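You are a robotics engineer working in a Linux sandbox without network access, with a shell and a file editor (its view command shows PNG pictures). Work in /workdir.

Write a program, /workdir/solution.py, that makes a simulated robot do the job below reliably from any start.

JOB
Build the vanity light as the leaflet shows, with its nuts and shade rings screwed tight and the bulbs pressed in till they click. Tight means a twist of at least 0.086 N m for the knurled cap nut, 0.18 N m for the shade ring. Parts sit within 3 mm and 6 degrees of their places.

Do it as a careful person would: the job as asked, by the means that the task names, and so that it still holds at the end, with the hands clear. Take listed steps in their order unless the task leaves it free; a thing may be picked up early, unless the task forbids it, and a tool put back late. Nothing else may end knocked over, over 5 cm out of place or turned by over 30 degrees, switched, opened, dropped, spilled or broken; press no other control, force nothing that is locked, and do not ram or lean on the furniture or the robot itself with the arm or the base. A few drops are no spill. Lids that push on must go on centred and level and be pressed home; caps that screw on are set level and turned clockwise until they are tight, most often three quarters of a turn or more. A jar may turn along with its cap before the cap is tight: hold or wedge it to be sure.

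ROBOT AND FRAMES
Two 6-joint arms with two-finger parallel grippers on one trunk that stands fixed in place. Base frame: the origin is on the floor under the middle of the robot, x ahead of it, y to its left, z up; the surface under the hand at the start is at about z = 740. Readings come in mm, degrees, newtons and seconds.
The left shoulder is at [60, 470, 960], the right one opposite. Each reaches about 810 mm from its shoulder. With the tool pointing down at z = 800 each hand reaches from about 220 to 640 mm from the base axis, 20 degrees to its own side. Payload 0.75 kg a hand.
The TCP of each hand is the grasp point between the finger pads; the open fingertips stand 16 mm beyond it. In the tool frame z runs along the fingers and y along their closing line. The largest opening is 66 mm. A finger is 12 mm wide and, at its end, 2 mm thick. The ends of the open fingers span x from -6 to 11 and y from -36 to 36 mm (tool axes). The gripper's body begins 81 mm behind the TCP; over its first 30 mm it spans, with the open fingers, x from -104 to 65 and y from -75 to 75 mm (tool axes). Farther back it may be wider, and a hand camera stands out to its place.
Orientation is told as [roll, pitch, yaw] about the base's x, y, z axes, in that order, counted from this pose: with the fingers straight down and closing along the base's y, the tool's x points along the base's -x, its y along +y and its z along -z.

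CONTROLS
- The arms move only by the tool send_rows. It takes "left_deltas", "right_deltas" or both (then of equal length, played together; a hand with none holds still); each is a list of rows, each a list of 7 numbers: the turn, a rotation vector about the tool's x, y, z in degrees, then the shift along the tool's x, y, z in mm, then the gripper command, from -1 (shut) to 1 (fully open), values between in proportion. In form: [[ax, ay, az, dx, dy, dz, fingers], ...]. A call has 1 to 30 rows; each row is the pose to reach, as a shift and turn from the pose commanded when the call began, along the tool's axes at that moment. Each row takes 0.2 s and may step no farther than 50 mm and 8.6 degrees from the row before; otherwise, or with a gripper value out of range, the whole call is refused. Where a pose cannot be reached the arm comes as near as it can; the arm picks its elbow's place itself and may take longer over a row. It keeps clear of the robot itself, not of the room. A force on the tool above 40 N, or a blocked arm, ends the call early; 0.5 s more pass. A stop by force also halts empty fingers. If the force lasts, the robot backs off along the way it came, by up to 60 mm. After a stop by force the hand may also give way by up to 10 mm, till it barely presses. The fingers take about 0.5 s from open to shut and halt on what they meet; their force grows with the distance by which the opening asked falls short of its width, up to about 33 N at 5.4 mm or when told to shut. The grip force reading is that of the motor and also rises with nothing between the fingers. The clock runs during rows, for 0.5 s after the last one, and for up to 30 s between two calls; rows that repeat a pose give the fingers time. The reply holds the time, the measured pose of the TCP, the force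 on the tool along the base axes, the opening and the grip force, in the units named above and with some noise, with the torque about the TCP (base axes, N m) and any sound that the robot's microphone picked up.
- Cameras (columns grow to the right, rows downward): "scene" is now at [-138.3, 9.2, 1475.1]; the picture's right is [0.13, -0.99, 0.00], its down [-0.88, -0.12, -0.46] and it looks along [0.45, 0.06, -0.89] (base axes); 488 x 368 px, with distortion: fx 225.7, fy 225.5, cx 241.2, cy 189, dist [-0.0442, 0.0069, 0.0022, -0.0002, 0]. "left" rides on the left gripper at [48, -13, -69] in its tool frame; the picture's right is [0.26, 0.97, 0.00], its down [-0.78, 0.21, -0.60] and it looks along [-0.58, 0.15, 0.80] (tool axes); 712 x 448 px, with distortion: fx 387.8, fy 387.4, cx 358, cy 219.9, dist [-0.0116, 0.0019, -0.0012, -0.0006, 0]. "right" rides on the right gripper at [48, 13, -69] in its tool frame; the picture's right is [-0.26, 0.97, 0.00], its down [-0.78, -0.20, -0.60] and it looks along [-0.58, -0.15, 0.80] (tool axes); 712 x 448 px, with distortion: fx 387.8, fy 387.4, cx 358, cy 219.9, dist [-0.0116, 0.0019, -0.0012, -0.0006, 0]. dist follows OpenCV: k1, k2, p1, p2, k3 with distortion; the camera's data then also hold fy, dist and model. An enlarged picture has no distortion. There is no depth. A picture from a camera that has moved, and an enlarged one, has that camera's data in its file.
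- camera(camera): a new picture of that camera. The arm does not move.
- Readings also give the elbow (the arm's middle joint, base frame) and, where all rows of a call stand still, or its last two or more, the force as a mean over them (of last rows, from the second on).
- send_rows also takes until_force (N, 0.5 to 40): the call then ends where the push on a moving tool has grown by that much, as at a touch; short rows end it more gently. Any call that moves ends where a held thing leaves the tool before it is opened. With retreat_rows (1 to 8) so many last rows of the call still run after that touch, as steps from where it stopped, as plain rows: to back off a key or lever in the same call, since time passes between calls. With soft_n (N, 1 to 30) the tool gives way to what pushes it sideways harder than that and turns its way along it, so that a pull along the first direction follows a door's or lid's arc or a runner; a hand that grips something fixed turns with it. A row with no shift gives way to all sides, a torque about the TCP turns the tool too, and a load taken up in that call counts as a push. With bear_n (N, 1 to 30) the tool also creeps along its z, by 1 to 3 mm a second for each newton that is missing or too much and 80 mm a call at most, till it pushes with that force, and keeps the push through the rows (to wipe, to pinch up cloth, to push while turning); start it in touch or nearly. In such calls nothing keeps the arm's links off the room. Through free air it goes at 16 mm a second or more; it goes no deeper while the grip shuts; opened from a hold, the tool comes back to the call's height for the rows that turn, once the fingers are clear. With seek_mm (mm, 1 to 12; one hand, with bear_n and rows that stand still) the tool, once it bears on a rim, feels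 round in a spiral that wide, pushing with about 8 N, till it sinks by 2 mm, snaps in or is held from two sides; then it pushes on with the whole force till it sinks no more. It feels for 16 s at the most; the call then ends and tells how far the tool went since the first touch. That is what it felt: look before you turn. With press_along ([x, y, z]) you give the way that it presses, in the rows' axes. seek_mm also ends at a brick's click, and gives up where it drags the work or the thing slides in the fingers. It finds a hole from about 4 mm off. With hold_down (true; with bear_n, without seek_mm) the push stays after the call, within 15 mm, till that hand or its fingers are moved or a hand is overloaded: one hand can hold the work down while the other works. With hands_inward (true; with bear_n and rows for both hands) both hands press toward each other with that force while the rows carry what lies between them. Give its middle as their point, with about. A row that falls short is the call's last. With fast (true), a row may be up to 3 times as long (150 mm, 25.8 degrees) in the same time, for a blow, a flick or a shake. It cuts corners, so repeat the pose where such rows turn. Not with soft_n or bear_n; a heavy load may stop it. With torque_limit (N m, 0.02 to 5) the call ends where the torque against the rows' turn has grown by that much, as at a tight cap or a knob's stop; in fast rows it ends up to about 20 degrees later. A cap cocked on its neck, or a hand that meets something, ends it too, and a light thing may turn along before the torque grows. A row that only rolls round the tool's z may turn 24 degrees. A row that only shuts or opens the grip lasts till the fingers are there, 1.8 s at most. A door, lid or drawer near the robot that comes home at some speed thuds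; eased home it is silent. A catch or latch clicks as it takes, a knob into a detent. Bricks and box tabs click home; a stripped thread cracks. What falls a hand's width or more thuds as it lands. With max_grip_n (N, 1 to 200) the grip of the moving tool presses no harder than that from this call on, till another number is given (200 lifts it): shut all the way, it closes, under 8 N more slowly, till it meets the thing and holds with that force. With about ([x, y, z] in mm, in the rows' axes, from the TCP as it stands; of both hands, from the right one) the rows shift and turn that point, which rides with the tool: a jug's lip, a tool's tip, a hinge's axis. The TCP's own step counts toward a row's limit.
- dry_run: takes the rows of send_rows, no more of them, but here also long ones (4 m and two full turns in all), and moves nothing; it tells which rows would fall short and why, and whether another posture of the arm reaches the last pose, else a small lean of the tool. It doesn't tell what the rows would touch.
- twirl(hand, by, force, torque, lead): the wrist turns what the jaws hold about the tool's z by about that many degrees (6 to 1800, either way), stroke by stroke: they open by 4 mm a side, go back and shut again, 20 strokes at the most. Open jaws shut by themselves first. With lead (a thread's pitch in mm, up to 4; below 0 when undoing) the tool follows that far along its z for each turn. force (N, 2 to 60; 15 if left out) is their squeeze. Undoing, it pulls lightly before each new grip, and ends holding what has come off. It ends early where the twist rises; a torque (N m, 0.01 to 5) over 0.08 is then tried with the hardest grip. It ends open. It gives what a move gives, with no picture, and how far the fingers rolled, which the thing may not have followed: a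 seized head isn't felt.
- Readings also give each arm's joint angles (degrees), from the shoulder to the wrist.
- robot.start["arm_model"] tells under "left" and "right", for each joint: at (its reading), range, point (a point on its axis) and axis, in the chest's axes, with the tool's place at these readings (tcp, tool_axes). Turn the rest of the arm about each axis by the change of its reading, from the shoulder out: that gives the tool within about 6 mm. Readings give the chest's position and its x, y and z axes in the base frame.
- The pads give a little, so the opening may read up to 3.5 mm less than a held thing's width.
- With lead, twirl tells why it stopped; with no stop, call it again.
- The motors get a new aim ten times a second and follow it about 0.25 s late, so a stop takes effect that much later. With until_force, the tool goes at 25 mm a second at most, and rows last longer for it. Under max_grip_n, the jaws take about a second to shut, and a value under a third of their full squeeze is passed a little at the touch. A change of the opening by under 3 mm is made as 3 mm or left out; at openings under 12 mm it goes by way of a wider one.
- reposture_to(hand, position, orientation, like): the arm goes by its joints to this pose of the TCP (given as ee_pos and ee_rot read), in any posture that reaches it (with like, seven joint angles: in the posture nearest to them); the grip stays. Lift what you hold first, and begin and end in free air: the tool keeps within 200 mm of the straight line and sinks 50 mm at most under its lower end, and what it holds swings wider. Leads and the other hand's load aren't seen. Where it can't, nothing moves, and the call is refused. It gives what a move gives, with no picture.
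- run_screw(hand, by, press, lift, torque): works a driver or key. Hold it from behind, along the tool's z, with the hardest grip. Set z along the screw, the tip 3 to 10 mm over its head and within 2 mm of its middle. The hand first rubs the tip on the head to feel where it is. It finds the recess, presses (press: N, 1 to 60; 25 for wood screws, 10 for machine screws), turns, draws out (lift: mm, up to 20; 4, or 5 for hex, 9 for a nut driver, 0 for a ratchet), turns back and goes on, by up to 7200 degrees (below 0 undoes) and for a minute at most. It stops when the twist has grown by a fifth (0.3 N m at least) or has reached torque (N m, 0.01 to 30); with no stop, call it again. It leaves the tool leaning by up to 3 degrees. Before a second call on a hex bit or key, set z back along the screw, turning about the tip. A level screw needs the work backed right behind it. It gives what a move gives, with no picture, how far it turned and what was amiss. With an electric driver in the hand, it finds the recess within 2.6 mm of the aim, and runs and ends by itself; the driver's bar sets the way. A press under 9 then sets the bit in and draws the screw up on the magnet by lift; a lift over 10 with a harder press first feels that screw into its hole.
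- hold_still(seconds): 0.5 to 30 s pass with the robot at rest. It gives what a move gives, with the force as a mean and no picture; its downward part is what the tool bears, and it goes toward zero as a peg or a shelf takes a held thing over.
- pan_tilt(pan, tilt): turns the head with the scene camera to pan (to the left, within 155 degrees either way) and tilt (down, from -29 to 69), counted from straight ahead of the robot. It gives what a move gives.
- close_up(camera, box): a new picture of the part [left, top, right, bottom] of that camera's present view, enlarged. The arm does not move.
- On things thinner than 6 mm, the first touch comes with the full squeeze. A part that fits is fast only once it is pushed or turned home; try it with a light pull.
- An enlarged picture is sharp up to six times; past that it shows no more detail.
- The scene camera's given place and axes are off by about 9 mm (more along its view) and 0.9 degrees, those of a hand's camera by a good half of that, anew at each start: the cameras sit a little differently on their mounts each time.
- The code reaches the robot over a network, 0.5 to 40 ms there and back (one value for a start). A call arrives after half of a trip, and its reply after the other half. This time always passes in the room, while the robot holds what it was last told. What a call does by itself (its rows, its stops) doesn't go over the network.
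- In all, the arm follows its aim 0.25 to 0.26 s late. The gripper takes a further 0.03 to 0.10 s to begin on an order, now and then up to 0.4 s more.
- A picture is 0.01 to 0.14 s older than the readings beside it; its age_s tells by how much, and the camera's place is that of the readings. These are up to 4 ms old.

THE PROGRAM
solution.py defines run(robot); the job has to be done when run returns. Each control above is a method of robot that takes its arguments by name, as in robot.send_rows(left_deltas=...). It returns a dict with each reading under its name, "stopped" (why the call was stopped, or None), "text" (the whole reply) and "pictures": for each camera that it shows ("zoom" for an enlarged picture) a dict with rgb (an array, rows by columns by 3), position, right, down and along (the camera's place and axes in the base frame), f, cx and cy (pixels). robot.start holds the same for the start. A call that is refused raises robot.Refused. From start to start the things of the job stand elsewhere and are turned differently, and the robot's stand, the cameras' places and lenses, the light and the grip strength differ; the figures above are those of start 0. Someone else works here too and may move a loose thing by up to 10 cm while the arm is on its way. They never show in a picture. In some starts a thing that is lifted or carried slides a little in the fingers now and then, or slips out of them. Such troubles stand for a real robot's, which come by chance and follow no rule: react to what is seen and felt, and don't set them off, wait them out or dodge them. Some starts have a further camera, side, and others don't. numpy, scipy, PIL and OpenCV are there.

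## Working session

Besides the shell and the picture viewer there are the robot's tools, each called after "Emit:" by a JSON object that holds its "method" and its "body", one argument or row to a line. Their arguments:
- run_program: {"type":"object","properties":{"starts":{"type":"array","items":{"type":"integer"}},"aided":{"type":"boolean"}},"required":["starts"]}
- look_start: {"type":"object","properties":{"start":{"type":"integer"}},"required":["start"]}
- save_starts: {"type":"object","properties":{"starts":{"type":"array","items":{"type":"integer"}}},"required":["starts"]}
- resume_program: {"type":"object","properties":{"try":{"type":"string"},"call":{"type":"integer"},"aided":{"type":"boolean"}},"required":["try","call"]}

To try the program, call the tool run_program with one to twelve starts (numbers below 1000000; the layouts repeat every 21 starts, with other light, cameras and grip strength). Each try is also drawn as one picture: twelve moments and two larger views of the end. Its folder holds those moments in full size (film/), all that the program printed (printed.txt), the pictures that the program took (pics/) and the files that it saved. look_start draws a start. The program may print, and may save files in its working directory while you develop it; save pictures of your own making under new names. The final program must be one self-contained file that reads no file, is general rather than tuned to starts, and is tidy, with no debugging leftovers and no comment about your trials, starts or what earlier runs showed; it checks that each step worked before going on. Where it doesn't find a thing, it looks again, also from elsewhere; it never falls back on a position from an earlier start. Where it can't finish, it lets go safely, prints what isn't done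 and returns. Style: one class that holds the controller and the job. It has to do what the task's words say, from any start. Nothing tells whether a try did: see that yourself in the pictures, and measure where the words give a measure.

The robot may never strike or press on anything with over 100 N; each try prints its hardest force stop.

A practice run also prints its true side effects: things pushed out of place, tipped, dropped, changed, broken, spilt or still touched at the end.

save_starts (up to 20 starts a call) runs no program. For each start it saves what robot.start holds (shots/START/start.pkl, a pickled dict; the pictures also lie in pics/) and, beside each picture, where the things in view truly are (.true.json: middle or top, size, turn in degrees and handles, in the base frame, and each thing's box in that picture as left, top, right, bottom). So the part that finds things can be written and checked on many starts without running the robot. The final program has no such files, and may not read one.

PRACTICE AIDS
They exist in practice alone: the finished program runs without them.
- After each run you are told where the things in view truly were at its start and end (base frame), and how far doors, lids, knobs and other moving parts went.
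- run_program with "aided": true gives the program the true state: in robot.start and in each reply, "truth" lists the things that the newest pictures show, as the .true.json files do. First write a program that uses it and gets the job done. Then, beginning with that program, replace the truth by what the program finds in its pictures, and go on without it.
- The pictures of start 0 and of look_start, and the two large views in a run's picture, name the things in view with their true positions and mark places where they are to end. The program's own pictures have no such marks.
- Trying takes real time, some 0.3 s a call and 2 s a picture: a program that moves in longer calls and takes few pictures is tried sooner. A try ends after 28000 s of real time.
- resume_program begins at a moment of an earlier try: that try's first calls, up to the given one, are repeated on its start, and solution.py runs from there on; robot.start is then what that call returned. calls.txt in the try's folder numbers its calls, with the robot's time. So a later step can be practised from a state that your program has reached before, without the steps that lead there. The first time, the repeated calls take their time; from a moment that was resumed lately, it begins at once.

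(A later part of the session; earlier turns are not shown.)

```bash
cd /workdir && cat src/job.py && cat src/look.py
```

```text
class Hitch(Exception):
    """A step went wrong and has to be tried again."""


class VanityLight:
    """Builds the vanity light. Poses are in the base frame, as the calibrated arms know it."""

    def __init__(self, robot):
        self.robot = robot
        self.arms = [self.new_arm("left", 1), self.new_arm("right", -1)]
        self.clicks = 0
        self.take_readings(robot.start)
        self.fixture = self.mat = None
        self.doubt = np.diag(np.r_[ARM_SPREAD, ARM_SPREAD, np.zeros(6)] ** 2)
        self.doubt[36:, 36:] = np.kron(np.ones((2, 2)), np.diag([100, 100, 0.3]) ** 2)
        self.parts, self.phantoms, self.last_seen = [], [], {}
        self.survey_lines = itertools.cycle([(235, 1100), (290, 1060), (250, 1020)])
        self.slots = [Record(kind=kind, y=y, part=None, done=False, clicks=0) for kind in KINDS for y in KINDS[kind].posts]

    # ------------------------------------------------------------ where the arms are

    def new_arm(self, name, side):
        start = self.robot.start
        shoulder = np.array(start["arm_model"][name]["point"][1]) + np.round(start["chest position"])
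        arm = Record(name=name, side=side, shoulder=shoulder, error=np.zeros(18), mount=camera_mount(side),
                     lead=np.zeros((2, 6)), way=np.ones(6, int), aim=None, sure=False, opening=OPENING,
                     held=None, parked=False)
        view = view_of(start["pictures"][name])
        arm.lens = Record(f=view.f, c=view.c, dist=view.dist, size=view.size)
        return arm

    @staticmethod
    def told_pose(arm, reply):
        R = Rotation.from_euler("xyz", reply[arm.name + "_ee_rot"], degrees=True).as_matrix()
        return pose(reply[arm.name + "_ee_pos"], R @ DOWN)

    def take_readings(self, reply):
        self.reply = reply
        self.clicks += bool(re.search("heard:.*(snap|click)", reply["text"]))
        for arm in self.arms:
            arm.q = backward(shifted(self.told_pose(arm, reply), -arm.shoulder))[0]
            arm.gap = reply[arm.name + "_finger_gap"]
            if reply["stopped"]:
                arm.aim, arm.sure = arm.q, False
            elif arm.aim is None or re.search(arm.name + " (hand out of reach|tool went since)", reply["text"]):
                arm.aim, arm.sure = arm.q + self.lead(arm, arm.q), False

    def take_bearings(self):
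        """After a refused call it is not known where the arms were told to go."""
        for arm in self.arms:
            arm.aim = None
        self.take_readings(self.robot.hold_still(seconds=0.5))

    @staticmethod
    def tool(arm, q=None):
        """The pose of the fingers at the joint readings q (one set or many), or at the present ones."""
        e = arm.error
        return pose(arm.shoulder + e[6:9], turn(e[9:12])) @ forward((arm.q if q is None else q) + e[:6]) @ moved(pose(), e[12:])

    @staticmethod
    def joints(arm, T):
        """The inverse of tool(), with the wrist's distance from the shoulder."""
        e = arm.error
        q, distance = backward(inverse(pose(arm.shoulder + e[6:9], turn(e[9:12]))) @ T @ inverse(moved(pose(), e[12:])))
        return q - e[:6], distance

    def sighting_model(self, view):
        """How the fixture, as a view shows it, moves with the unknowns (both arms' errors, the fixture's and
        the mat's place), and the scatter that they do not explain."""
        arm, p = view.arm, view.tool[:3, 3]
        first, out = 18 * (arm.side < 0), lever(self.fixture[:3, 3] - p)
        J = np.zeros((6, 42))
        J[:, first:first + 18] = out @ np.hstack([jacobian(view.q + arm.error[:6]), lever(p - arm.shoulder),
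                                                  np.kron(np.eye(2), view.tool[:3, :3])])
        J[[0, 1, 5], [36, 37, 38]] = -1
        return J, out @ spread_of([0.35, 0.35, 0.7], 0.15) @ out.T

    def unsettle_fixture(self, shift, degrees):
        """The fixture stands loose; after a touch its place is less sure."""
        self.doubt[36:39, 36:39] += np.diag([shift, shift, math.radians(degrees)]) ** 2

    def calibrate(self, view, fit):
        """An iterated Kalman step: corrects the arm's errors and the fixture's place by a fit of the fixture."""
        seen, total, blur = inverse(view.tool) @ fit.T, np.zeros(42), 2 * np.linalg.inv(fit.information + 1e-6 * np.eye(6))
        self.doubt[:36, :36] += np.diag(np.kron([view.arm.side > 0, view.arm.side < 0], 0.03 * ARM_SPREAD) ** 2)
        J, scatter = self.sighting_model(view)
        miss = difference(self.fixture, fit.T)
        surprise = miss @ np.linalg.solve(J @ self.doubt @ J.T + scatter + blur, miss)
        if surprise > 25:
            self.unsettle_fixture(max(5.0, np.linalg.norm(miss[:2])), max(1.0, abs(math.degrees(miss[5]))))
        told = difference(fit.T @ inverse(self.fixture) @ view.tool, view.tool) * D6  #dbg
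        for _ in range(3):
            J, scatter = self.sighting_model(view)
            gain = self.doubt @ J.T @ np.linalg.inv(J @ self.doubt @ J.T + scatter + blur)
            step = gain @ (difference(self.fixture, view.tool @ seen) + J @ total) - total
            total += step
            for k, arm in enumerate(self.arms):
                arm.error = arm.error + step[18 * k:18 * k + 18]
            self.fixture = moved(self.fixture, np.r_[step[36:38], 0, 0, 0, step[38]])
            self.placed(view)
        was, self.mat = self.mat, moved(self.mat, np.r_[total[39:41], 0, 0, 0, total[41]])
        for part in self.parts:
            part.T = part.T if part.slot else self.mat @ inverse(was) @ part.T
        self.doubt -= gain @ J @ self.doubt
        self.doubt = (self.doubt + self.doubt.T) / 2
        self.note('    calib %.2f n%d chi %.0f' % (fit.score, fit.count, surprise), told, 'fixture', total[36:39] * [1, 1, 57.3])  #dbg

    # ------------------------------------------------------------ moving

    def lead(self, arm, q):
        """How far the joints' commands must lead them, going the way that they last went."""
        return (friction(q) + arm.lead)[arm.way, range(6)]

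    def jump(self, arm, T):
        """Goes to T by the joints. From then on the commanded pose is known, which rows count from."""
        q = self.joints(arm, T)[0]
        arm.way = (q > arm.q).astype(int)
        arm.aim, arm.sure = q + self.lead(arm, q), True
        aim = shifted(forward(arm.aim), arm.shoulder)
        angles = Rotation.from_matrix(aim[:3, :3] @ DOWN).as_euler("xyz", degrees=True)
        self.take_readings(self.robot.reposture_to(hand=arm.name, position=aim[:3, 3].tolist(), orientation=angles.tolist()))
        if not self.reply["stopped"]:
            self.take_readings(self.robot.hold_still(seconds=0.5))
        self.feel_loads()

    def rows_for(self, arm, path):
        """Rows that carry the soft joints along a path of (joint readings, opening) in spite of their friction."""
        back, last, rows = inverse(forward(arm.aim)), arm.q, []
        arm.asked = np.zeros(6, bool)
        for q, opening in path:
            if q is not None:
                go = abs(q - last) > np.where((q > last) == arm.way, 0.3, 1) * LEAST_STEP
                arm.way = np.where(go, q > last, arm.way)
                arm.aim = np.where(go, q + self.lead(arm, q), arm.aim)
                arm.asked |= go
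                last = np.where(go, q, last)
            T, arm.opening = back @ forward(arm.aim), arm.opening if opening is None else opening
            rows.append(np.r_[np.degrees(rotvec(T)), T[:3, 3], 2 * arm.opening / OPENING - 1])
        return rows

    def follow(self, *moves, free=True, **options):
        """Plays paths, given as pairs of arm and path, together. A move through free air must run to its end,
        and teaches the joints' friction."""
        length = max(len(path) for _, path in moves)
        for first in range(0, length, 30):
            rows = {arm.name + "_deltas": np.array(self.rows_for(arm, (path + [(None, None)] * length)[first:min(first + 30, length)]))
                    for arm, path in moves}
            pace = {"fast": True} if any(map(too_long, rows.values())) else {}
            self.take_readings(self.robot.send_rows(**{k: v.tolist() for k, v in rows.items()}, **pace, **options))
            self.feel_loads()
            if self.reply["stopped"] or "out of reach" in self.reply["text"]:
                if free:
                    raise Hitch("a move was cut short: " + (self.reply["stopped"] or "out of reach"))
                return
        for arm, _ in moves if free else ():
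            surprise = arm.aim - arm.q - self.lead(arm, arm.q)
            arm.sure = arm.sure and (abs(surprise * arm.asked) < LOST).all()
            if not arm.sure: self.note('    UNSURE', np.degrees(surprise))  #dbg
            if arm.sure and self.joints(arm, self.tool(arm))[1] < 550:
                arm.lead[arm.way, range(6)] += 0.15 * np.clip(surprise, -0.006, 0.006) * arm.asked

    def holds_load(self, arm):
        return arm.gap > arm.held.grip.gaps[0] and self.reply[arm.name + "_grasp_force"] > 4

    def feel_loads(self):
        for arm in self.arms:
            if arm.held and not self.holds_load(arm):
                part = arm.held.part
                self.take_readings(self.robot.hold_still(seconds=1.0))
                if self.holds_load(arm):
                    raise Hitch(f"the {part.kind} slid in the fingers")
                part.T, arm.held = self.pose_of(part), None
                self.forget(part)
                raise Hitch(f"the {part.kind} slipped out of the fingers")

    def paced(self, arm, joints, pace=1.0, ease=True):
        """A path of evenly paced rows along a chain of joint readings, easing out at its end."""
        T = self.tool(arm, joints)
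        turns = Rotation.from_matrix(np.swapaxes(T[:-1, :3, :3], 1, 2) @ T[1:, :3, :3]).magnitude()
        times = np.max([np.linalg.norm(np.diff(T[:, :3, 3], axis=0), axis=1) / 60, turns / 0.33,
                        abs(np.diff(joints, axis=0)).max(1) / 0.4], 0) / pace
        times = np.r_[0, np.cumsum(times + 1e-6)]
        end = times[-1] - ease * min(0.2, 0.3 * times[-1])
        at = np.r_[np.linspace(0, end, math.ceil(end) + 1)[1:], [times[-1]] * ease]
        return [(q, None) for q in np.transpose([np.interp(at, times, angles) for angles in joints.T])]

    def straight(self, arm, *poses, pace=1.0, ease=True):
        """A path in straight lines through poses. A first row takes up the joints' slack, so that the tool
        sets out the right way."""
        poses = [self.tool(arm)] + list(poses)
        chain = [moved(a, difference(b, a) * t) for a, b in zip(poses, poses[1:]) for t in (0.25, 0.5, 0.75, 1)]
        joints = self.joints(arm, np.array(poses[:1] + chain))[0]
        slack = np.clip(joints[1] - arm.q, -1.1 * LEAST_STEP, 1.1 * LEAST_STEP)
        turns_back = (slack[1] > 0) != arm.way[1]
        return [(arm.q + slack, None)] * int(turns_back) + self.paced(arm, joints, pace, ease)

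    def go(self, arm, *poses, pace=1.0, **options):
        self.follow((arm, self.straight(arm, *poses, pace=pace)), **options)

    def grip(self, arm, opening, **options):
        self.follow((arm, [(None, opening)]), **options)

    def relax(self, arm, q, opening, **options):
        """Commands each joint to the middle of its friction at q, where it neither creeps nor pushes, and sets the grip."""
        aim = q + (friction(q) + arm.lead).mean(0)
        T = inverse(forward(arm.aim)) @ forward(aim)
        rows = [[*np.degrees(rotvec(T)), *T[:3, 3], 2 * gap / OPENING - 1] for gap in (arm.opening, opening)]
        arm.aim, arm.opening = aim, opening
        self.take_readings(self.robot.send_rows(**{arm.name + "_deltas": np.array(rows).tolist()}, **options))

    def raised(self, arm, T, height):
        """The joints for T raised by that much, and drawn in if it would be out of reach."""
        wrist = T[:3, 3] - HAND * T[:3, 2] + UP * height - arm.shoulder
        shift = UP * height - unit(wrist) * max(np.linalg.norm(wrist) - 585, 0) * (height > 0)
        return np.clip(self.joints(arm, shifted(T, shift))[0], *LIMITS) if height else self.joints(arm, T)[0]

    def fly(self, arm, T, opening=None):
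        """Goes to T in an arc that keeps the hand and its load clear of everything."""
        for other in self.arms:
            if other is not arm and not other.parked:
                other.parked = arm.parked = True
                self.fly(other, self.parking(other))
                other.parked = True
        arm.parked = False
        points = np.r_[BODY, finger_points(max(arm.gap, opening or 0))]
        if arm.held:
            points = np.r_[points, carry(arm.held.T, skin(SHAPES[arm.held.part.kind], 14))]
        ground, heights = np.maximum(self.relief(self.standing()).wide, MAT + 15), (0, 30, 60, 100, 160)
        ups, downs = ([self.raised(arm, P, height) for height in heights] for P in (self.tool(arm), T))
        ways = self.tool(arm, np.linspace(np.array(ups)[:, None], np.array(downs)[None], 18))
        want = np.maximum(overlap(ground, ways, points) + 25, 0)
        cost = want.max(0) + want.mean(0) + 0.04 * np.add.outer(heights, heights)
        up, down = np.unravel_index(np.argmin(cost), cost.shape)
        stops = [arm.q, ups[up], downs[down], downs[0]]
        legs = self.paced(arm, np.concatenate([np.linspace(a, b, 6) for a, b in zip(stops, stops[1:])]))
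        path = [(q, opening) for q, _ in legs]
        if not arm.sure:
            self.follow((arm, path[:-1] or [(None, opening)]))
            self.jump(arm, T)
        else:
            self.follow((arm, path))

    @staticmethod
    def parking(arm):
        return pose(arm.shoulder + [290, 0, 20], DOWN)

    def wrist_step(self, arm, point, shift, along=np.zeros(6)):
        """The step of the joints that shifts a point of the tool's frame that far in the level. The wrist makes it,
        while the other joints step by along."""
        J = (lever(self.tool(arm)[:3, :3] @ point) @ jacobian(arm.q + arm.error[:6]))[:2]
        step = np.array(along)
        step[3:] = np.linalg.solve(J[:, 3:].T @ J[:, 3:] + 400 * np.eye(3), J[:, 3:].T @ (shift[:2] - J @ along))
        return step

    def settle(self, arm, goal, point, within, tries=3):
        """Brings a point of the tool's frame to where it lies at the pose goal, most exactly in the level.
        The wrist does the fine part."""
        for attempt in range(tries + 1):
            T = self.tool(arm)
            miss = difference(goal @ pose(point), T @ pose(point))
            off = np.linalg.norm(miss[:2])
            self.note('    settle', miss * D6)  #dbg
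            miss[2] *= not -2.5 < miss[2] < 4.5
            if np.linalg.norm(miss[:3]) > (25 if attempt < tries else 7):
                arm.sure = False
                raise Hitch("the hand did not get to its place")
            if off < within * (1 + 0.15 * attempt) and not miss[2] or attempt == tries:
                return
            J = lever(T[:3, :3] @ point) @ jacobian(arm.q + arm.error[:6])
            weight = 1 / np.array([0.1, 0.1, 1.3, 0.012, 0.012, 0.012])
            for joints in ([3, 4], [0, 4], [3, 4, 5], [0, 3, 4, 5], [0, 1, 3, 4, 5], [0, 2, 3, 4, 5], [0, 1, 2, 3, 4, 5]):
                step = np.zeros(6)
                step[joints] = np.linalg.lstsq(weight[:, None] * J[:, joints], weight * miss, rcond=None)[0]
                if np.linalg.norm(weight * (miss - J @ step)) < 1.8:
                    break
            self.follow((arm, [(arm.q + np.clip(step, -0.06, 0.06), None)]))

    # ------------------------------------------------------------ looking

    def snap(self, arm, box=None):
        """A picture from the hand, or an enlarged part of it."""
        if box is None:
            view = view_of(self.robot.camera(camera=arm.name)["pictures"][arm.name])
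        else:
            view = view_of(self.robot.close_up(camera=arm.name, box=[float(v) for v in box])["pictures"]["zoom"])
        view.arm, view.q, view.gap, view.enlarged = arm, arm.q, arm.gap, box is not None
        return self.placed(view)

    def placed(self, view):
        """Gives a view its camera's pose and what blocks it, by the present calibration."""
        view.tool = self.tool(view.arm, view.q)
        view.T = view.tool @ view.arm.mount
        view.screens = [(solid, view.tool) for solid in finger_screens(view.gap)]
        return view

    def find_mount(self, arm, views):
        """Finds how the camera sits on the hand from where the fingers show."""
        rgb = np.median([view.rgb for view in views], 0).astype(np.uint8)
        still = [Record(**{**vars(view), "T": pose(), "screens": []}) for view in views]
        blend = Record(**{**vars(still[0]), "image": smoothed(rgb)})
        solids = [(solid, inverse(camera_mount(arm.side))) for solid in fingers(views[0].gap)]
        starts = [(score, pose(np.r_[shift * (100 + depth) / blend.f, depth])) for depth in range(-16, 17, 4)
                  for score, shift in scored_shifts(blend, edges_of(blend, [(s, shifted(T, UP * depth)) for s, T in solids]), 90, 2)]
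        fits = [fit_body([blend], solids, T, spread_of(6, 0.6), reaches=(14, 8, 4, 2), prior=pose())
                for _, T in sorted(starts, key=lambda start: -start[0])[:8]]
        fit = fit_body(still, solids, max(fits, key=lambda f: f.score).T, spread_of(5, 0.5), reaches=(4, 2, 2), prior=pose())
        arm.mount = camera_mount(arm.side) @ inverse(fit.T)
        return fit.score

    def pose_of(self, part):
        """Where a part is: on the fixture, in a hand or by itself."""
        arm = next((arm for arm in self.arms if arm.held and arm.held.part is part), None)
        return self.tool(arm) @ arm.held.T if arm else self.fixture @ part.T if part.slot else part.T

    def landmarks(self):
        """The solids that show the fixture's place, in its frame; how far each can be trusted, since some parts
        sit with play; and the parts that only hide them."""
        marks, trust, screens = list(FIXTURE), [1.0] * len(FIXTURE), []
        for part in self.parts:
            if part.slot and part.slot.done and part.kind not in ("bar", "cup"):
                marks.append((SHAPES[part.kind], part.T))
                trust.append(1.0 if part.kind in THREADS else 0.12)
            else:
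                screens.append((SHAPES[part.kind], self.pose_of(part)))
        return marks, np.array(trust), screens

    def fit_fixture(self, view, guesses, spread, radius):
        """The best fit of the fixture within radius pixels of any guessed pose, or None if it is out of sight."""
        marks, trust, screens = self.landmarks()
        starts = []
        for T in guesses:
            edges = edges_of(view, [(shape, T @ P) for shape, P in marks], screens + view.screens, 7)
            if len(edges.X) >= 25:
                middle, share = edges.X.mean(0), min(1, len(edges.X) / 200) ** 0.3
                starts += [(score * share, shifted(T, on_level(view, project(view, middle) + shift, middle[2]) - middle), T)
                           for score, shift in (scored_shifts(view, edges, radius, 2) if radius > 16 else [(1, 0)])]
        fits = [fit_body([view], marks, start, spread, screens, (12, 8, 4, 2), T, trust)
                for _, start, T in sorted(starts, key=lambda start: -start[0])[:4]]
        return max(fits, key=lambda fit: fit.score * min(1, fit.count / 200) ** 0.3, default=None)

    def sight_fixture(self, view, least=25, score=0.38):
        """Fits the fixture near where it is expected, and learns from that. Tells whether it was there,
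        or None if too little of it is in sight."""
        J, scatter = self.sighting_model(view)
        spread = 3 * (J @ self.doubt @ J.T + scatter)
        edges = edges_of(view, [(shape, self.fixture @ T) for shape, T in FIXTURE], view.screens, 10)
        rows = normal_rows(view, edges, self.fixture[:3, 3])
        radius = min(2 * math.sqrt(((rows @ spread) * rows).sum(1).max(initial=0)), 70)
        yaws = (0, -0.05, 0.05) if spread[5, 5] > 0.04 ** 2 else (0,)
        fit = self.fit_fixture(view, [moved(self.fixture, [0, 0, 0, 0, 0, yaw]) for yaw in yaws], spread, radius)
        if fit is None or fit.count < least:
            self.note('    fixture hidden')  #dbg
            return None
        if fit.score < score:
            self.note('    fixture not seen %.2f n%d' % (fit.score, fit.count))  #dbg
            return False
        self.calibrate(view, fit)
        return True

    def fit_part(self, view, kind, guesses, spread, slack, screens=(), tries=3):
        """The best fit of a part to a view, from the likeliest of the guessed poses and their shifts by up to slack mm."""
        shape, starts, screens, power = SHAPES[kind], [], list(screens), 0.3 if kind == "nut" else 0.15
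        for T in guesses:
            middle = carry(T, shape.middle)
            edges, scale = edges_of(view, [(shape, T)], screens + view.screens), carry(inverse(view.T), middle)[2] / view.f[0]
            for score, shift in scored_shifts(view, edges, slack / scale, 2) if len(edges.X) > 10 else []:
                starts.append((score * len(edges.X) ** power, pose(middle + view.T[:3, :2] @ shift * scale, T), pose(middle, T)))
        fits = [fit_body([view], [(shape, pose(-shape.middle))], start, spread, screens, (8, 5, 3, 2), prior)
                for _, start, prior in sorted(starts, key=lambda start: -start[0])[:tries]]
        fit = max(fits, key=lambda fit: fit.score * fit.count ** power, default=Record(T=guesses[0] @ pose(shape.middle), score=0.0, count=0))
        fit.T = fit.T @ pose(-shape.middle)
        return self.judged(fit, view, kind, screens)

    @staticmethod
    def judged(fit, view, kind, screens):
        """Gives a fit its worth, which also counts its colour and how much of the part shows."""
        shape = SHAPES[kind]
        fit.kind, fit.view, fit.place = kind, view, carry(fit.T, shape.middle)
        step = 5 * max(np.linalg.norm(fit.place - view.T[:3, 3]) - 0.5 * min(shape.size, 100), 40) / view.f[0]
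        fit.share = fit.count / len(outline(shape, carry(inverse(fit.T), view.T[:3, 3]), step)[0])
        colour, (low, high) = colour_of(view, shape, fit.T, screens + view.screens), np.transpose([*COLOURS[kind], (-0.9, 9)])
        odd = np.linalg.norm(colour - np.clip(colour, low, high))
        near = np.linalg.norm(fit.place - view.T[:3, 3]) < 220
        shown = min(1, fit.share / (0.45 if kind == "bar" else 0.65) * (1 + 0.3 * near))
        fit.worth = fit.score * shown ** 0.6 / (1 + (odd / (0.9 if near else 0.3)) ** 2)
        return fit

    def sight_load(self, view):
        """Measures how the part lies in the fingers. If that is not nearly as it was thought, the way has to be planned anew."""
        held = view.arm.held
        kind, was, by_side = held.part.kind, held.T, held.part.kind in ("gasket", "shade")
        axes = np.kron(np.eye(2), view.tool[:3, :3])
        spread = axes @ spread_of([2.5, 1.0 + 3 * by_side, 2.5], [2.5 + 2.5 * by_side, 5, 2.5]) @ axes.T
        rolls, fits = np.arange(-2, 3) * 0.12 if by_side else (0,), []
        for swings, slack in ((0, 6), (2, 6), (7, 14)):
            guesses = [view.tool @ pose([3, 0, 12], turn([a, 0.15 * b, 0])) @ pose([-3, 0, -12]) @ was
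                       for a in rolls for b in range(-swings, swings + 1)]
            fits.append(self.fit_part(view, kind, guesses, spread, slack, tries=5))
            if swings and fits[-1].score > 0.55:
                break
        fit = max(fits, key=lambda fit: fit.score - 0.004 * degrees_between(fit.T[:3, 2], (view.tool @ was)[:3, 2]))
        self.note('    load %.2f n%d' % (fit.score, fit.count), difference(inverse(view.tool) @ fit.T, held.T) * D6, 'at', (inverse(view.tool) @ fit.T)[:3, 3], 'gap', view.gap)  #dbg
        if fit.score > 0.35:
            held.T = inverse(view.tool) @ fit.T
        if fit.score <= 0.35 or degrees_between(was[:3, 2], held.T[:3, 2]) > 10:
            held.misses += 1
            raise Hitch(f"the {kind} lies otherwise in the fingers")

    def sight_post(self, view, slot):
        """The best fit of a slot's part to its post, and its height there. A gasket may hang on the socket's edge."""
        spec = KINDS[slot.kind]
        guesses = [pose([0, slot.y, z]) for z in np.arange(spec.seat, spec.entry + 1, 5)]
        if slot.kind == "gasket":
            guesses += [pose([0, slot.y, 72.5], turn(0.44 * R[:, 0])) for R in spins(2, np.arange(8) * math.pi / 4)]
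        fit = self.fit_part(view, slot.kind, [self.fixture @ T for T in guesses], spread_of([1.5, 1.5, 4], [4, 4, 1]), 3,
                            self.in_the_way(self.standing(slot.part)))
        fit.height = fit.T[2, 3] - MAT
        self.note('    seat %.2f %.2f n%d' % (fit.worth, fit.score, fit.count), (inverse(self.fixture) @ fit.T)[:3, 3] - [0, slot.y, 0], 'tilt %.1f' % degrees_between(fit.T[:3, 2], UP), 'want', spec.seat)  #dbg
        return fit
```

```bash
cd /workdir && cat src/work.py
```

```text
    # ------------------------------------------------------------ taking and putting down

    def sight_part(self, arm, part, P):
        """Measures a loose part from close by. Returns its pose, spun as nearly like P as can be."""
        view, kind = self.snap(arm), part.kind
        self.sight_fixture(view, least=120)
        place = carry(P, (BALL if kind == "bulb" else SHAPES[kind]).middle)
        guesses = [P @ pose([0, y, 0]) for y in range(-160, 161, 20)] if kind == "bar" else [P] + self.rests(kind, place, 12)
        spread = ASKEW if part.askew else self.spread_at_rest(kind, place)
        fit = self.fit_part(view, kind, guesses, spread, 18, self.in_the_way(self.standing(part)), tries=5)
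        self.note('    part %.2f %.2f n%d' % (fit.worth, fit.score, fit.count), difference(fit.T, P)[:3], 'axis', fit.T[:3, 2], 'z %.1f' % fit.T[2, 3])  #dbg
        if fit.worth < 0.42:
            self.phantoms.append((kind, place))
            self.forget(part)
            raise Hitch(f"the {kind} is not where it was")
        part.T = fit.T
        return fit.T if kind == "bar" else pose(fit.T[:3, 3], swing(P[:3, 2], fit.T[:3, 2]) @ P[:3, :3])

    def pick(self, parts, early=False):
        """Takes the handiest of these parts, or first what is in its way. If it lies otherwise than was thought,
        the grip is planned anew."""
        for _ in range(4):
            plan = self.plan_pick(parts, early)
            blockers = self.blockers(plan.part) if plan.cost > 40 and not early and plan.part.waits < 2 else []
            if blockers:
                plan.part.waits += 1
                return self.pick(blockers, early=True)
            if plan.cost > 150:
                self.forget(plan.part)
                raise Hitch(f"no {plan.part.kind} can be reached")
            arm, part, grip = plan.arm, plan.part, self.grips_for(plan.part)[plan.grip]
            self.note('PICK', part.kind, arm.name, 'cost %.1f' % plan.cost, 'grip', plan.grip, plan.P[:3, 3], self.told(arm, plan.P @ grip.T), 'to', plan.way.slot.y if plan.way.slot else plan.way.goal[:2, 3])  #dbg
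            self.fly(arm, backed(plan.P @ grip.T, STAND_OFF), grip.opening)
            P, parts = self.sight_part(arm, part, plan.P), [part]
            if degrees_between(P[:3, 2], plan.P[:3, 2]) < 8 and np.linalg.norm(P[:3, 3] - plan.P[:3, 3]) < 20:
                break
        part.failed.append(plan.grip)
        self.take(arm, part, P, grip, early)
        part.failed.pop()

    def take(self, arm, part, P, grip, early):
        """Goes on to a part at the pose P, grips it and lifts it."""
        T = P @ grip.T
        q, distance = self.joints(arm, T)
        if distance > REACH + 3 or abs(q - np.clip(q, *LIMITS)).max() > 0.03:
            raise Hitch(f"the {part.kind} is out of reach")
        above = shifted(T, UP * 2.5 * grip.squashes)
        self.go(arm, backed(T, 32), above, pace=0.5)
        self.settle(arm, above, [3, 0, FINGERTIP], 1.3 if grip.squashes else 2.2)
        if grip.squashes:
            self.sink_to(arm, T[2, 3])
        self.grip(arm, 0, free=False, max_grip_n=200)
        self.note('    gap', arm.gap, 'high %.1f' % (self.tool(arm)[2, 3] - T[2, 3]))  #dbg
        if not grip.gaps[0] < arm.gap < grip.gaps[1]:
            self.let_go(arm, grip.opening)
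            raise Hitch(f"the fingers missed the {part.kind}")
        held = inverse(self.tool(arm)) @ P
        held = shifted(held, [0, -(held @ grip.T @ pose([3, 0, FINGERTIP]))[1, 3], 0])
        if not grip.squashes or self.ease_up(arm, held[:3, 3]):
            arm.held = Record(part=part, T=held, grip=grip, early=early, misses=0, doubted=False)
            self.go(arm, self.tool(arm, self.raised(arm, self.tool(arm), 25)), pace=0.3, free=False, max_grip_n=200)
        if not arm.held or self.tool(arm)[2, 3] < T[2, 3] + 12:
            self.let_go(arm, grip.opening)
            raise Hitch(f"the {part.kind} does not come up")

    def sink_to(self, arm, height):
        """Lowers the tool the last few millimetres to a height."""
        for _ in range(3):
            above = self.tool(arm)[2, 3] - height
            if above > 1.2:
                self.go(arm, shifted(self.tool(arm), -UP * above), pace=0.2, free=False)

    def ease_up(self, arm, point):
        """Lifts a gasket off its peg or socket in small steps of the shoulder, while the wrist keeps it from rubbing there.
        It collapses as it comes free: the fingers need time to follow, and must not clamp the peg then.
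        Tells whether it came up."""
        start, shoulder = carry(self.tool(arm), point), arm.q[1]
        for count in range(1, 13):
            gone = carry(self.tool(arm), point) - start
            self.note('      ease', gone)  #dbg
            if gone[2] > 10.5:
                return True
            q = arm.q + self.wrist_step(arm, point, -gone, np.eye(6)[1] * -EASE * (1 if gone[2] > 0.5 else 0.4))
            q[1] = shoulder - count * EASE
            self.follow((arm, [(q, None)]), free=False, max_grip_n=200 if arm.gap > 45 else 7)
        return False

    def let_go(self, arm, opening):
        """Opens the fingers and draws them back."""
        arm.held = None
        if arm.opening != opening:
            self.grip(arm, opening, free=False)
        T = self.tool(arm)
        self.go(arm, backed(T, 20), self.tool(arm, self.raised(arm, backed(T, STAND_OFF), 1)), pace=0.6)

    def deliver(self, arm):
        """Takes the held part to its post, or to a place from which it can be taken there."""
        held = arm.held
        way = self.cheapest(arm, held.part, [regrip(held.grip, inverse(held.T))], np.zeros(1), held.early)
        if way.cost > 150 or held.misses > 3:
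            way = self.way_down(arm)
        self.note('DELIVER', held.part.kind, 'cost %.1f' % way.cost, way.slot.y if way.slot else way.goal[:2, 3], self.told(arm, way.goal @ inverse(held.T)))  #dbg
        if way.slot:
            self.insert(arm, way.slot, inverse(self.fixture) @ way.goal)
        else:
            self.put_down(arm, way.goal)

    def way_down(self, arm):
        """A free place for the held part that needs the least turn of the hand."""
        kind, P = arm.held.part.kind, self.pose_of(arm.held.part)
        places = self.resting_places(kind, [arm], self.relief(self.standing()), kind == "bulb")
        if not places:
            raise Hitch(f"there is no room for the {kind}")
        goal = min(places, key=lambda T: degrees_between(T[:3, 2], P[:3, 2]))
        return Record(cost=0, slot=None, goal=pose(goal[:3, 3], swing(P[:3, 2], goal[:3, 2]) @ P[:3, :3]))

    def put_down(self, arm, goal):
        held = arm.held
        self.fly(arm, shifted(goal, UP * 25) @ inverse(held.T))
        view = self.snap(arm)
        if held.misses < 6 and not held.grip.squashes:
            self.sight_load(view)
        self.sight_fixture(view, least=120)
        T = goal @ inverse(held.T)
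        T = shifted(T, UP * max(MAT + 4 - carry(T, finger_points(arm.gap))[:, 2].min(), 0))
        self.go(arm, shifted(T, UP * 6), shifted(T, UP * -1.5), pace=0.3, free=False)
        self.note('    put down', difference(self.pose_of(held.part), goal) * D6)  #dbg
        P = self.pose_of(held.part)
        held.part.T = pose([*P[:2, 3], MAT], swing(P[:3, 2], UP) @ P[:3, :3]) if goal[2, 2] > 0.8 else pose([*P[:2, 3], goal[2, 3]], goal)
        held.part.askew = False
        self.let_go(arm, held.grip.opening)

    # ------------------------------------------------------------ mounting

    def insert(self, arm, slot, spun):
        """Lowers the held part onto its post and lets go."""
        spec, held = KINDS[slot.kind], arm.held

        def at(height):
            return self.fixture @ pose([11 * spun[0, 2], slot.y + 11 * spun[1, 2], height], spun) @ inverse(held.T)

        self.fly(arm, self.lookout(arm, at(spec.entry + 4), slot))
        view = self.snap(arm)
        self.sight_load(view)
        if not self.sight_fixture(view) and not held.doubted:
            held.doubted = True
            return self.look_at_fixture(arm)
        hover = at(spec.entry + 3.5)
        self.go(arm, pose([*hover[:2, 3], max(view.tool[2, 3] - 10, hover[2, 3] + 12)], hover), hover, pace=0.6)
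        self.settle(arm, hover, held.T[:3, 3], 0.6 if slot.kind == "nut" else 1.0)
        slot.clicks = self.clicks
        height = self.hook_on(arm, at) if slot.kind == "gasket" else self.lower(arm, at, spec)
        self.unsettle_fixture(0.7, 0.15)
        if height > spec.caught:
            held.misses += 1
            self.go(arm, at(spec.entry + 15), pace=0.4)
            raise Hitch(f"the {slot.kind} did not go onto its post")
        self.mount(held.part, slot, spun)
        if slot.kind == "gasket":
            inward = shifted(self.tool(arm), unit(self.pose_of(held.part)[:3, 2] * [1, 1, 0]) * 3 + UP * 2)
            arm.held = None
            self.grip(arm, held.grip.opening, free=False)
            self.go(arm, inward, pace=0.2, free=False)
        self.let_go(arm, held.grip.opening)
        slot.done = spec.top is not None and height < spec.seat + 3.5

    def hook_on(self, arm, at):
        """A gasket that is lowered blindly catches on the socket's edge. So it comes tipped, its low side is drawn
        against the socket, from where it falls home if the inner finger is clear. Returns the height of its foot."""
        rest, part = MAT + SOCKET_TOP + 2.5 - carry(at(0), finger_points(arm.gap))[:, 2].min(), arm.held.part
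        goal = at(rest) @ arm.held.T
        self.go(arm, at(rest), pace=0.2, free=False)
        if self.pose_of(part)[2, 3] > goal[2, 3] + 1.5:
            self.sink_to(arm, at(rest)[2, 3] + 0.5)
        self.note('    tipped', (inverse(self.fixture) @ self.pose_of(part))[:3, 3], 'gap', arm.gap, 'tips %.1f' % (carry(self.tool(arm), finger_points(arm.gap))[:, 2].min() - MAT))  #dbg
        draw = goal[:3, 3] - 20 * goal[:3, 2] - self.pose_of(part)[:3, 3]
        self.follow((arm, [(arm.q + self.wrist_step(arm, arm.held.T[:3, 3], draw), None)]), free=False)
        self.note('    drawn', (inverse(self.fixture) @ self.pose_of(part))[:3, 3], 'gap', arm.gap)  #dbg
        return self.pose_of(part)[2, 3] - MAT

    def check_seat(self, slot):
        """Looks whether a part that was let go above its seat has fallen home, and pushes it down if not.
        One that will not go, like a gasket that hangs steeply on its socket, is to be taken off again."""
        spec, part = KINDS[slot.kind], slot.part
        arm = self.nearest_arm(carry(self.fixture, [0, slot.y, 0]))
        if slot.tries or np.linalg.norm(self.tool(arm)[:3, 3] - carry(self.fixture, [0, slot.y, 130])) > 70:
            arm = self.take_post(slot, SOCKET_TOP + 12, OPENING, (0, 90, 45, -45)[slot.tries % 4], 0)[0]
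        else:
            slot.tries += 1
        view = self.snap(arm)
        self.sight_fixture(view)
        fit = self.sight_post(view, slot)
        seen = fit.score > 0.45
        slot.done = seen and fit.height < spec.seat + 5
        if slot.done:
            return
        if slot.tries < 7 and (slot.kind != "gasket" or seen and degrees_between(fit.T[:3, 2], UP) < 31):
            return self.push_home(slot, fit.T[:3, 2] * [1, 1, 0])
        if seen:
            part.T, part.slot, slot.part, part.askew = fit.T, None, None, True
        elif slot.tries > 3:
            self.forget(part)
        raise Hitch(f"the {slot.kind} is not seen on its seat")

    def mount(self, part, slot, spun=None):
        """Notes that a part is on its post, though not yet home."""
        part.T = pose([0, slot.y, getattr(KINDS[slot.kind], "seat" if slot.kind == "gasket" else "rest")], spun if slot.kind == "bar" else None)
        part.slot, slot.part, slot.turned, slot.snug, slot.tries = slot, part, 0.0, False, 0

    def lower(self, arm, at, spec):
        """Lowers the held part in steps, as long as it follows, and feels for the way where it has stuck.
        Returns the height of its foot."""
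        for goal in [level for level in (spec.entry - 6, spec.entry - 16) if level > spec.rest + 2] + [spec.rest - 1]:
            self.go(arm, at(goal), pace=0.25, free=False)
            height = goal + self.tool(arm)[2, 3] - at(goal)[2, 3]
            self.note('    lower to %.1f: %.1f' % (goal, height), (inverse(self.fixture) @ self.pose_of(arm.held.part))[:2, 3], self.reply[arm.name + '_force'])  #dbg
            if height > goal + 3.5 or self.reply["stopped"]:
                break
        if height > spec.caught and (arm.held.misses or height < spec.entry + 1.5):
            self.follow((arm, [(None, None)] * 3), free=False, bear_n=4, seek_mm=3, press_along=(-self.tool(arm)[2, :3]).tolist())
            height = self.pose_of(arm.held.part)[2, 3] - MAT
            self.note('    sought %.1f' % height, (inverse(self.fixture) @ self.pose_of(arm.held.part))[:2, 3])  #dbg
            if spec.rest + 4 < height < spec.caught:
                self.go(arm, shifted(self.tool(arm), UP * (spec.rest - height)), pace=0.25, free=False)
        return height

    def take_post(self, slot, height, opening, roll, pad):
        """Brings the fingers to just over a post, with the last joint at roll degrees and its axis pad mm
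        beside the post's. Returns the arm, and its pose with the fingertips at that height."""
        for look in (True, False):
            arm, T = self.over_post(slot, height)
            T = self.tool(arm, np.r_[self.joints(arm, T)[0][:5], math.radians(roll)]) @ pose([-pad, 0, 0])
            if look:
                self.fly(arm, self.tool(arm, self.raised(arm, T @ pose([0, 0, -45]), 1)), opening)
                if self.sight_fixture(self.snap(arm)) is False and slot.tries > 1:
                    slot.tries = 0
                    self.look_at_fixture(arm)
                    raise Hitch("the fixture was not where it had been")
        self.note('POST', slot.kind, slot.y, arm.name, self.told(arm, T))  #dbg
        slot.tries += 1
        return arm, T

    def push_home(self, slot, lean):
        """Pushes down a part that has stuck on its socket, with a finger on each side of the socket. The finger on
        the high side of a part that leans levels it, and draws it to the middle."""
        spec, (arm, T) = KINDS[slot.kind], self.over_post(slot, SOCKET_TOP)
        x, y, _ = lean @ T[:3, :3]
        roll = (math.degrees(self.joints(arm, T)[0][5] + math.atan2(-x, y)) + 90) % 180 - 90
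        arm, T = self.take_post(slot, SOCKET_TOP + 14, 42, roll, 4.5)
        aside = lean * 3 / max(np.linalg.norm(lean), 0.25)
        self.go(arm, shifted(T, aside), pace=0.4)
        self.settle(arm, shifted(T, aside), [4, 0, FINGERTIP], 1.0)
        self.go(arm, shifted(T, aside - UP * 7), shifted(T, -aside - UP * 17), shifted(T, UP * (spec.top - SOCKET_TOP - 20)),
                pace=0.07, free=False)
        height = carry(inverse(self.fixture) @ self.tool(arm), [4, 0, FINGERTIP])[2]
        self.note('    pushed to %.1f' % height, 'want', spec.top, self.reply[arm.name + '_force'])  #dbg
        self.unsettle_fixture(1, 0.3)
        self.let_go(arm, 42)
        if not -3.5 < height - spec.top < 4.5:
            raise Hitch(f"the {slot.kind} was not felt on its seat")
        slot.done = slot.kind != "gasket"

    def roll(self, arm, end, opening, step=23.9, **options):
        """Sets the grip, and then turns the last joint alone to the angle end, in steps (degrees)."""
        aim, by = arm.aim, end - math.degrees(arm.aim[5])
        angles = np.linspace(0, by, min(math.ceil(abs(by) / step), 29) + 1)[int(opening == arm.opening):]
        rows = [[0, 0, float(angle), 0, 0, 0, 2 * opening / OPENING - 1] for angle in angles]
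        arm.aim, arm.opening, arm.way[5] = np.r_[aim[:5], math.radians(end)], opening, by > 0
        self.take_readings(self.robot.send_rows(**{arm.name + "_deltas": rows}, **options))

    def take_thread(self, slot, foot, roll, pad):
        """Brings open fingers down round a nut or a ring whose foot is at that height."""
        thread = THREADS[slot.kind]
        arm, T = self.take_post(slot, max(foot + thread.grip[0], KINDS[slot.kind].seat + 7), thread.opening, roll, pad)
        self.go(arm, T @ pose([0, 0, -20]), T, pace=0.4)
        self.settle(arm, T, [0, 0, FINGERTIP], 0.8)
        return arm

    def holds_thread(self, arm, slot):
        """Whether the fingers grip the nut or ring squarely, clear of what is below it."""
        spec, thread = KINDS[slot.kind], THREADS[slot.kind]
        tips = carry(inverse(self.fixture) @ self.tool(arm), [0, 0, FINGERTIP]) - [0, slot.y, 0]
        self.note('      grip', arm.gap, tips, 'twist %.3f' % self.twist(arm), 'turned %.0f' % slot.turned)  #dbg
        return (abs(arm.gap - thread.width) < 2 and np.linalg.norm(tips[:2]) < 7.5
                and spec.seat + 1.5 < tips[2] < slot.part.T[2, 3] + thread.grip[1])

    def leave_thread(self, arm, slot):
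        self.unsettle_fixture(2, 0.5)
        self.relax(arm, arm.q, THREADS[slot.kind].opening, max_grip_n=200)
        self.let_go(arm, THREADS[slot.kind].opening)

    def run_down(self, slot):
        """Turns a nut or a ring clockwise, stroke by stroke, till it meets its seat or the hand has to be set anew."""
        spec, thread = KINDS[slot.kind], THREADS[slot.kind]
        arm, strokes = self.take_thread(slot, slot.part.T[2, 3], -160, 0.8), 0
        level = arm.q[1:3]
        while strokes < 12:
            self.relax(arm, np.r_[arm.q[0], level, arm.q[3:]], 0, max_grip_n=thread.squeeze)
            bare = arm.gap < thread.width - 8
            if not self.holds_thread(arm, slot):
                break
            before, near = arm.q[5], slot.turned > thread.turns - 450
            self.roll(arm, 135, 0, 10.5 if near else 23.9, torque_limit=thread.stop)
            strokes, slot.tries = strokes + 1, 0
            slot.turned += max(math.degrees(arm.q[5] - before), 60)
            slot.part.T[2, 3] = np.interp(slot.turned, [0, thread.turns], [spec.rest, spec.seat])
            if not self.holds_thread(arm, slot) or self.reply["stopped"] or self.twist(arm) > 0.6 * thread.tight:
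                slot.snug = slot.turned > 0.7 * thread.turns
                break
            self.roll(arm, -160, thread.opening)
        self.leave_thread(arm, slot)
        if not strokes:
            if slot.tries > (1 if bare else 3):
                self.forget(slot.part)
            raise Hitch(f"the fingers missed the {slot.kind} on its post")
        if slot.turned > thread.turns + 900:
            slot.snug = True
            raise Hitch(f"the {slot.kind} does not meet its seat")

    def tighten(self, slot):
        """Turns a nut or a ring on in small steps, with the hardest grip, till the torque proves it tight."""
        thread, twists = THREADS[slot.kind], [0.0]
        arm = self.take_thread(slot, slot.part.T[2, 3], -25, 3.5)
        self.relax(arm, arm.q, 0, max_grip_n=200)
        while self.holds_thread(arm, slot) and len(twists) * thread.step < 50:
            slot.done = min(twists[-2:]) > 0.7 * thread.tight and np.mean(twists[-2:]) > thread.tight
            if slot.done:
                slot.part.T[2, 3] = KINDS[slot.kind].seat
                break
            self.roll(arm, math.degrees(arm.aim[5]) + thread.step, 0)
            twists.append(self.twist(arm))
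        self.leave_thread(arm, slot)
        if not slot.done:
            slot.snug = max(twists) > 0.7 * thread.tight
            raise Hitch(f"the {slot.kind} is not tight yet")

    def twist(self, arm):
        """The torque with which the part resists a clockwise turn."""
        return -float(self.tool(arm)[:3, 2] @ self.reply[arm.name + "_ft_torque"])

    def press(self, slot):
        """Presses a bulb down by its top till it clicks."""
        arm, T = self.take_post(slot, KINDS["bulb"].rest + GLOBE + 21.4, 14, 0, 5)
        hover, sunk = shifted(T, UP * 6), 0.0
        self.go(arm, hover, pace=0.4)
        self.settle(arm, hover, [4, 0, FINGERTIP], 1.0)
        for depth in (4, 8, 12, 16, 21, 27, 34):
            self.go(arm, shifted(T, UP * -depth), pace=0.2, free=False)
            sunk = T[2, 3] - self.tool(arm)[2, 3]
            self.note('    press', depth, difference(self.tool(arm), T) * D6, self.reply[arm.name + '_force'])  #dbg
            if self.clicks > slot.clicks or self.reply["stopped"] or sunk > 10:
                break
        self.unsettle_fixture(1, 0.3)
        self.let_go(arm, 14)
        self.grip(arm, OPENING)
        fit = self.sight_post(self.snap(arm), slot)
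        if self.clicks == slot.clicks and slot.tries < 3:
            if sunk > 10 and fit.score < 0.5:
                self.forget(slot.part)
            raise Hitch("the bulb did not click")
        if self.clicks == slot.clicks:
            print("A bulb was pressed three times, but no click was heard.")
        slot.part.T[2, 3], slot.done = KINDS["bulb"].seat, True

    # ------------------------------------------------------------ the job

    def finish(self, slot):
        """Takes a part that is on its post a step further home."""
        if slot.kind in THREADS:
            (self.tighten if slot.snug else self.run_down)(slot)
        else:
            (self.press if slot.kind == "bulb" else self.check_seat)(slot)

    def advance(self, kind):
        """Takes the next step toward having all parts of a kind mounted."""
        holder = next((arm for arm in self.arms if arm.held), None)
        begun = next((slot for slot in self.slots if slot.part and not slot.done), None)
        if holder:
            self.deliver(holder)
        elif self.last_seen:
            self.search(*self.last_seen.popitem())
        elif begun:
            self.finish(begun)
        elif self.perched() and kind != "bulb":
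            self.pick(self.perched(), early=True)
        elif not self.loose(kind):
            self.search(kind)
        elif kind == "shade" and len(self.loose(kind)) == 3 and self.shut_in():
            self.pick(self.shut_in(), early=True)
        else:
            self.pick(self.loose(kind))

    def persist(self, done, step, *arguments):
        """Repeats a step till done() holds. It gives up after too many hitches or steps."""
        hitches = 0
        for _ in range(90):
            if done():
                return
            try:
                step(*arguments)
            except (Hitch, self.robot.Refused) as hitch:
                self.note('HITCH', hitch)  #dbg
                hitches += 1
                if not isinstance(hitch, Hitch):
                    self.take_bearings()
                if hitches > 14:
                    raise
        raise Hitch("the work does not get on")

    def build(self):
        self.persist(lambda: self.parts, self.survey)
        for kind in KINDS:
            self.persist(lambda: all(slot.done for slot in self.slots if slot.kind == kind), self.advance, kind)

    def withdraw(self, arm):
        """Sets down what the hand holds, and takes the hand out of the way."""
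        if arm.held:
            arm.held.misses += 2
            self.put_down(arm, self.way_down(arm).goal)
        self.fly(arm, self.parking(arm), OPENING)
        arm.parked = True

    def work(self):
        try:
            self.build()
        except (Hitch, self.robot.Refused) as hitch:
            print(f"Stopped: {hitch}.")
        for arm in sorted(self.arms, key=lambda arm: not arm.held) if self.fixture is not None else ():
            try:
                self.persist(lambda: arm.parked and not arm.held, self.withdraw, arm)
            except (Hitch, self.robot.Refused) as hitch:
                print(f"The {arm.name} hand could not be withdrawn: {hitch}.")
        undone = [slot.kind for slot in self.slots if not slot.done]
        print("Not done: " + ", ".join(undone) + "." if undone else "The vanity light is built.")


def run(robot):
    VanityLight(robot).work()
```

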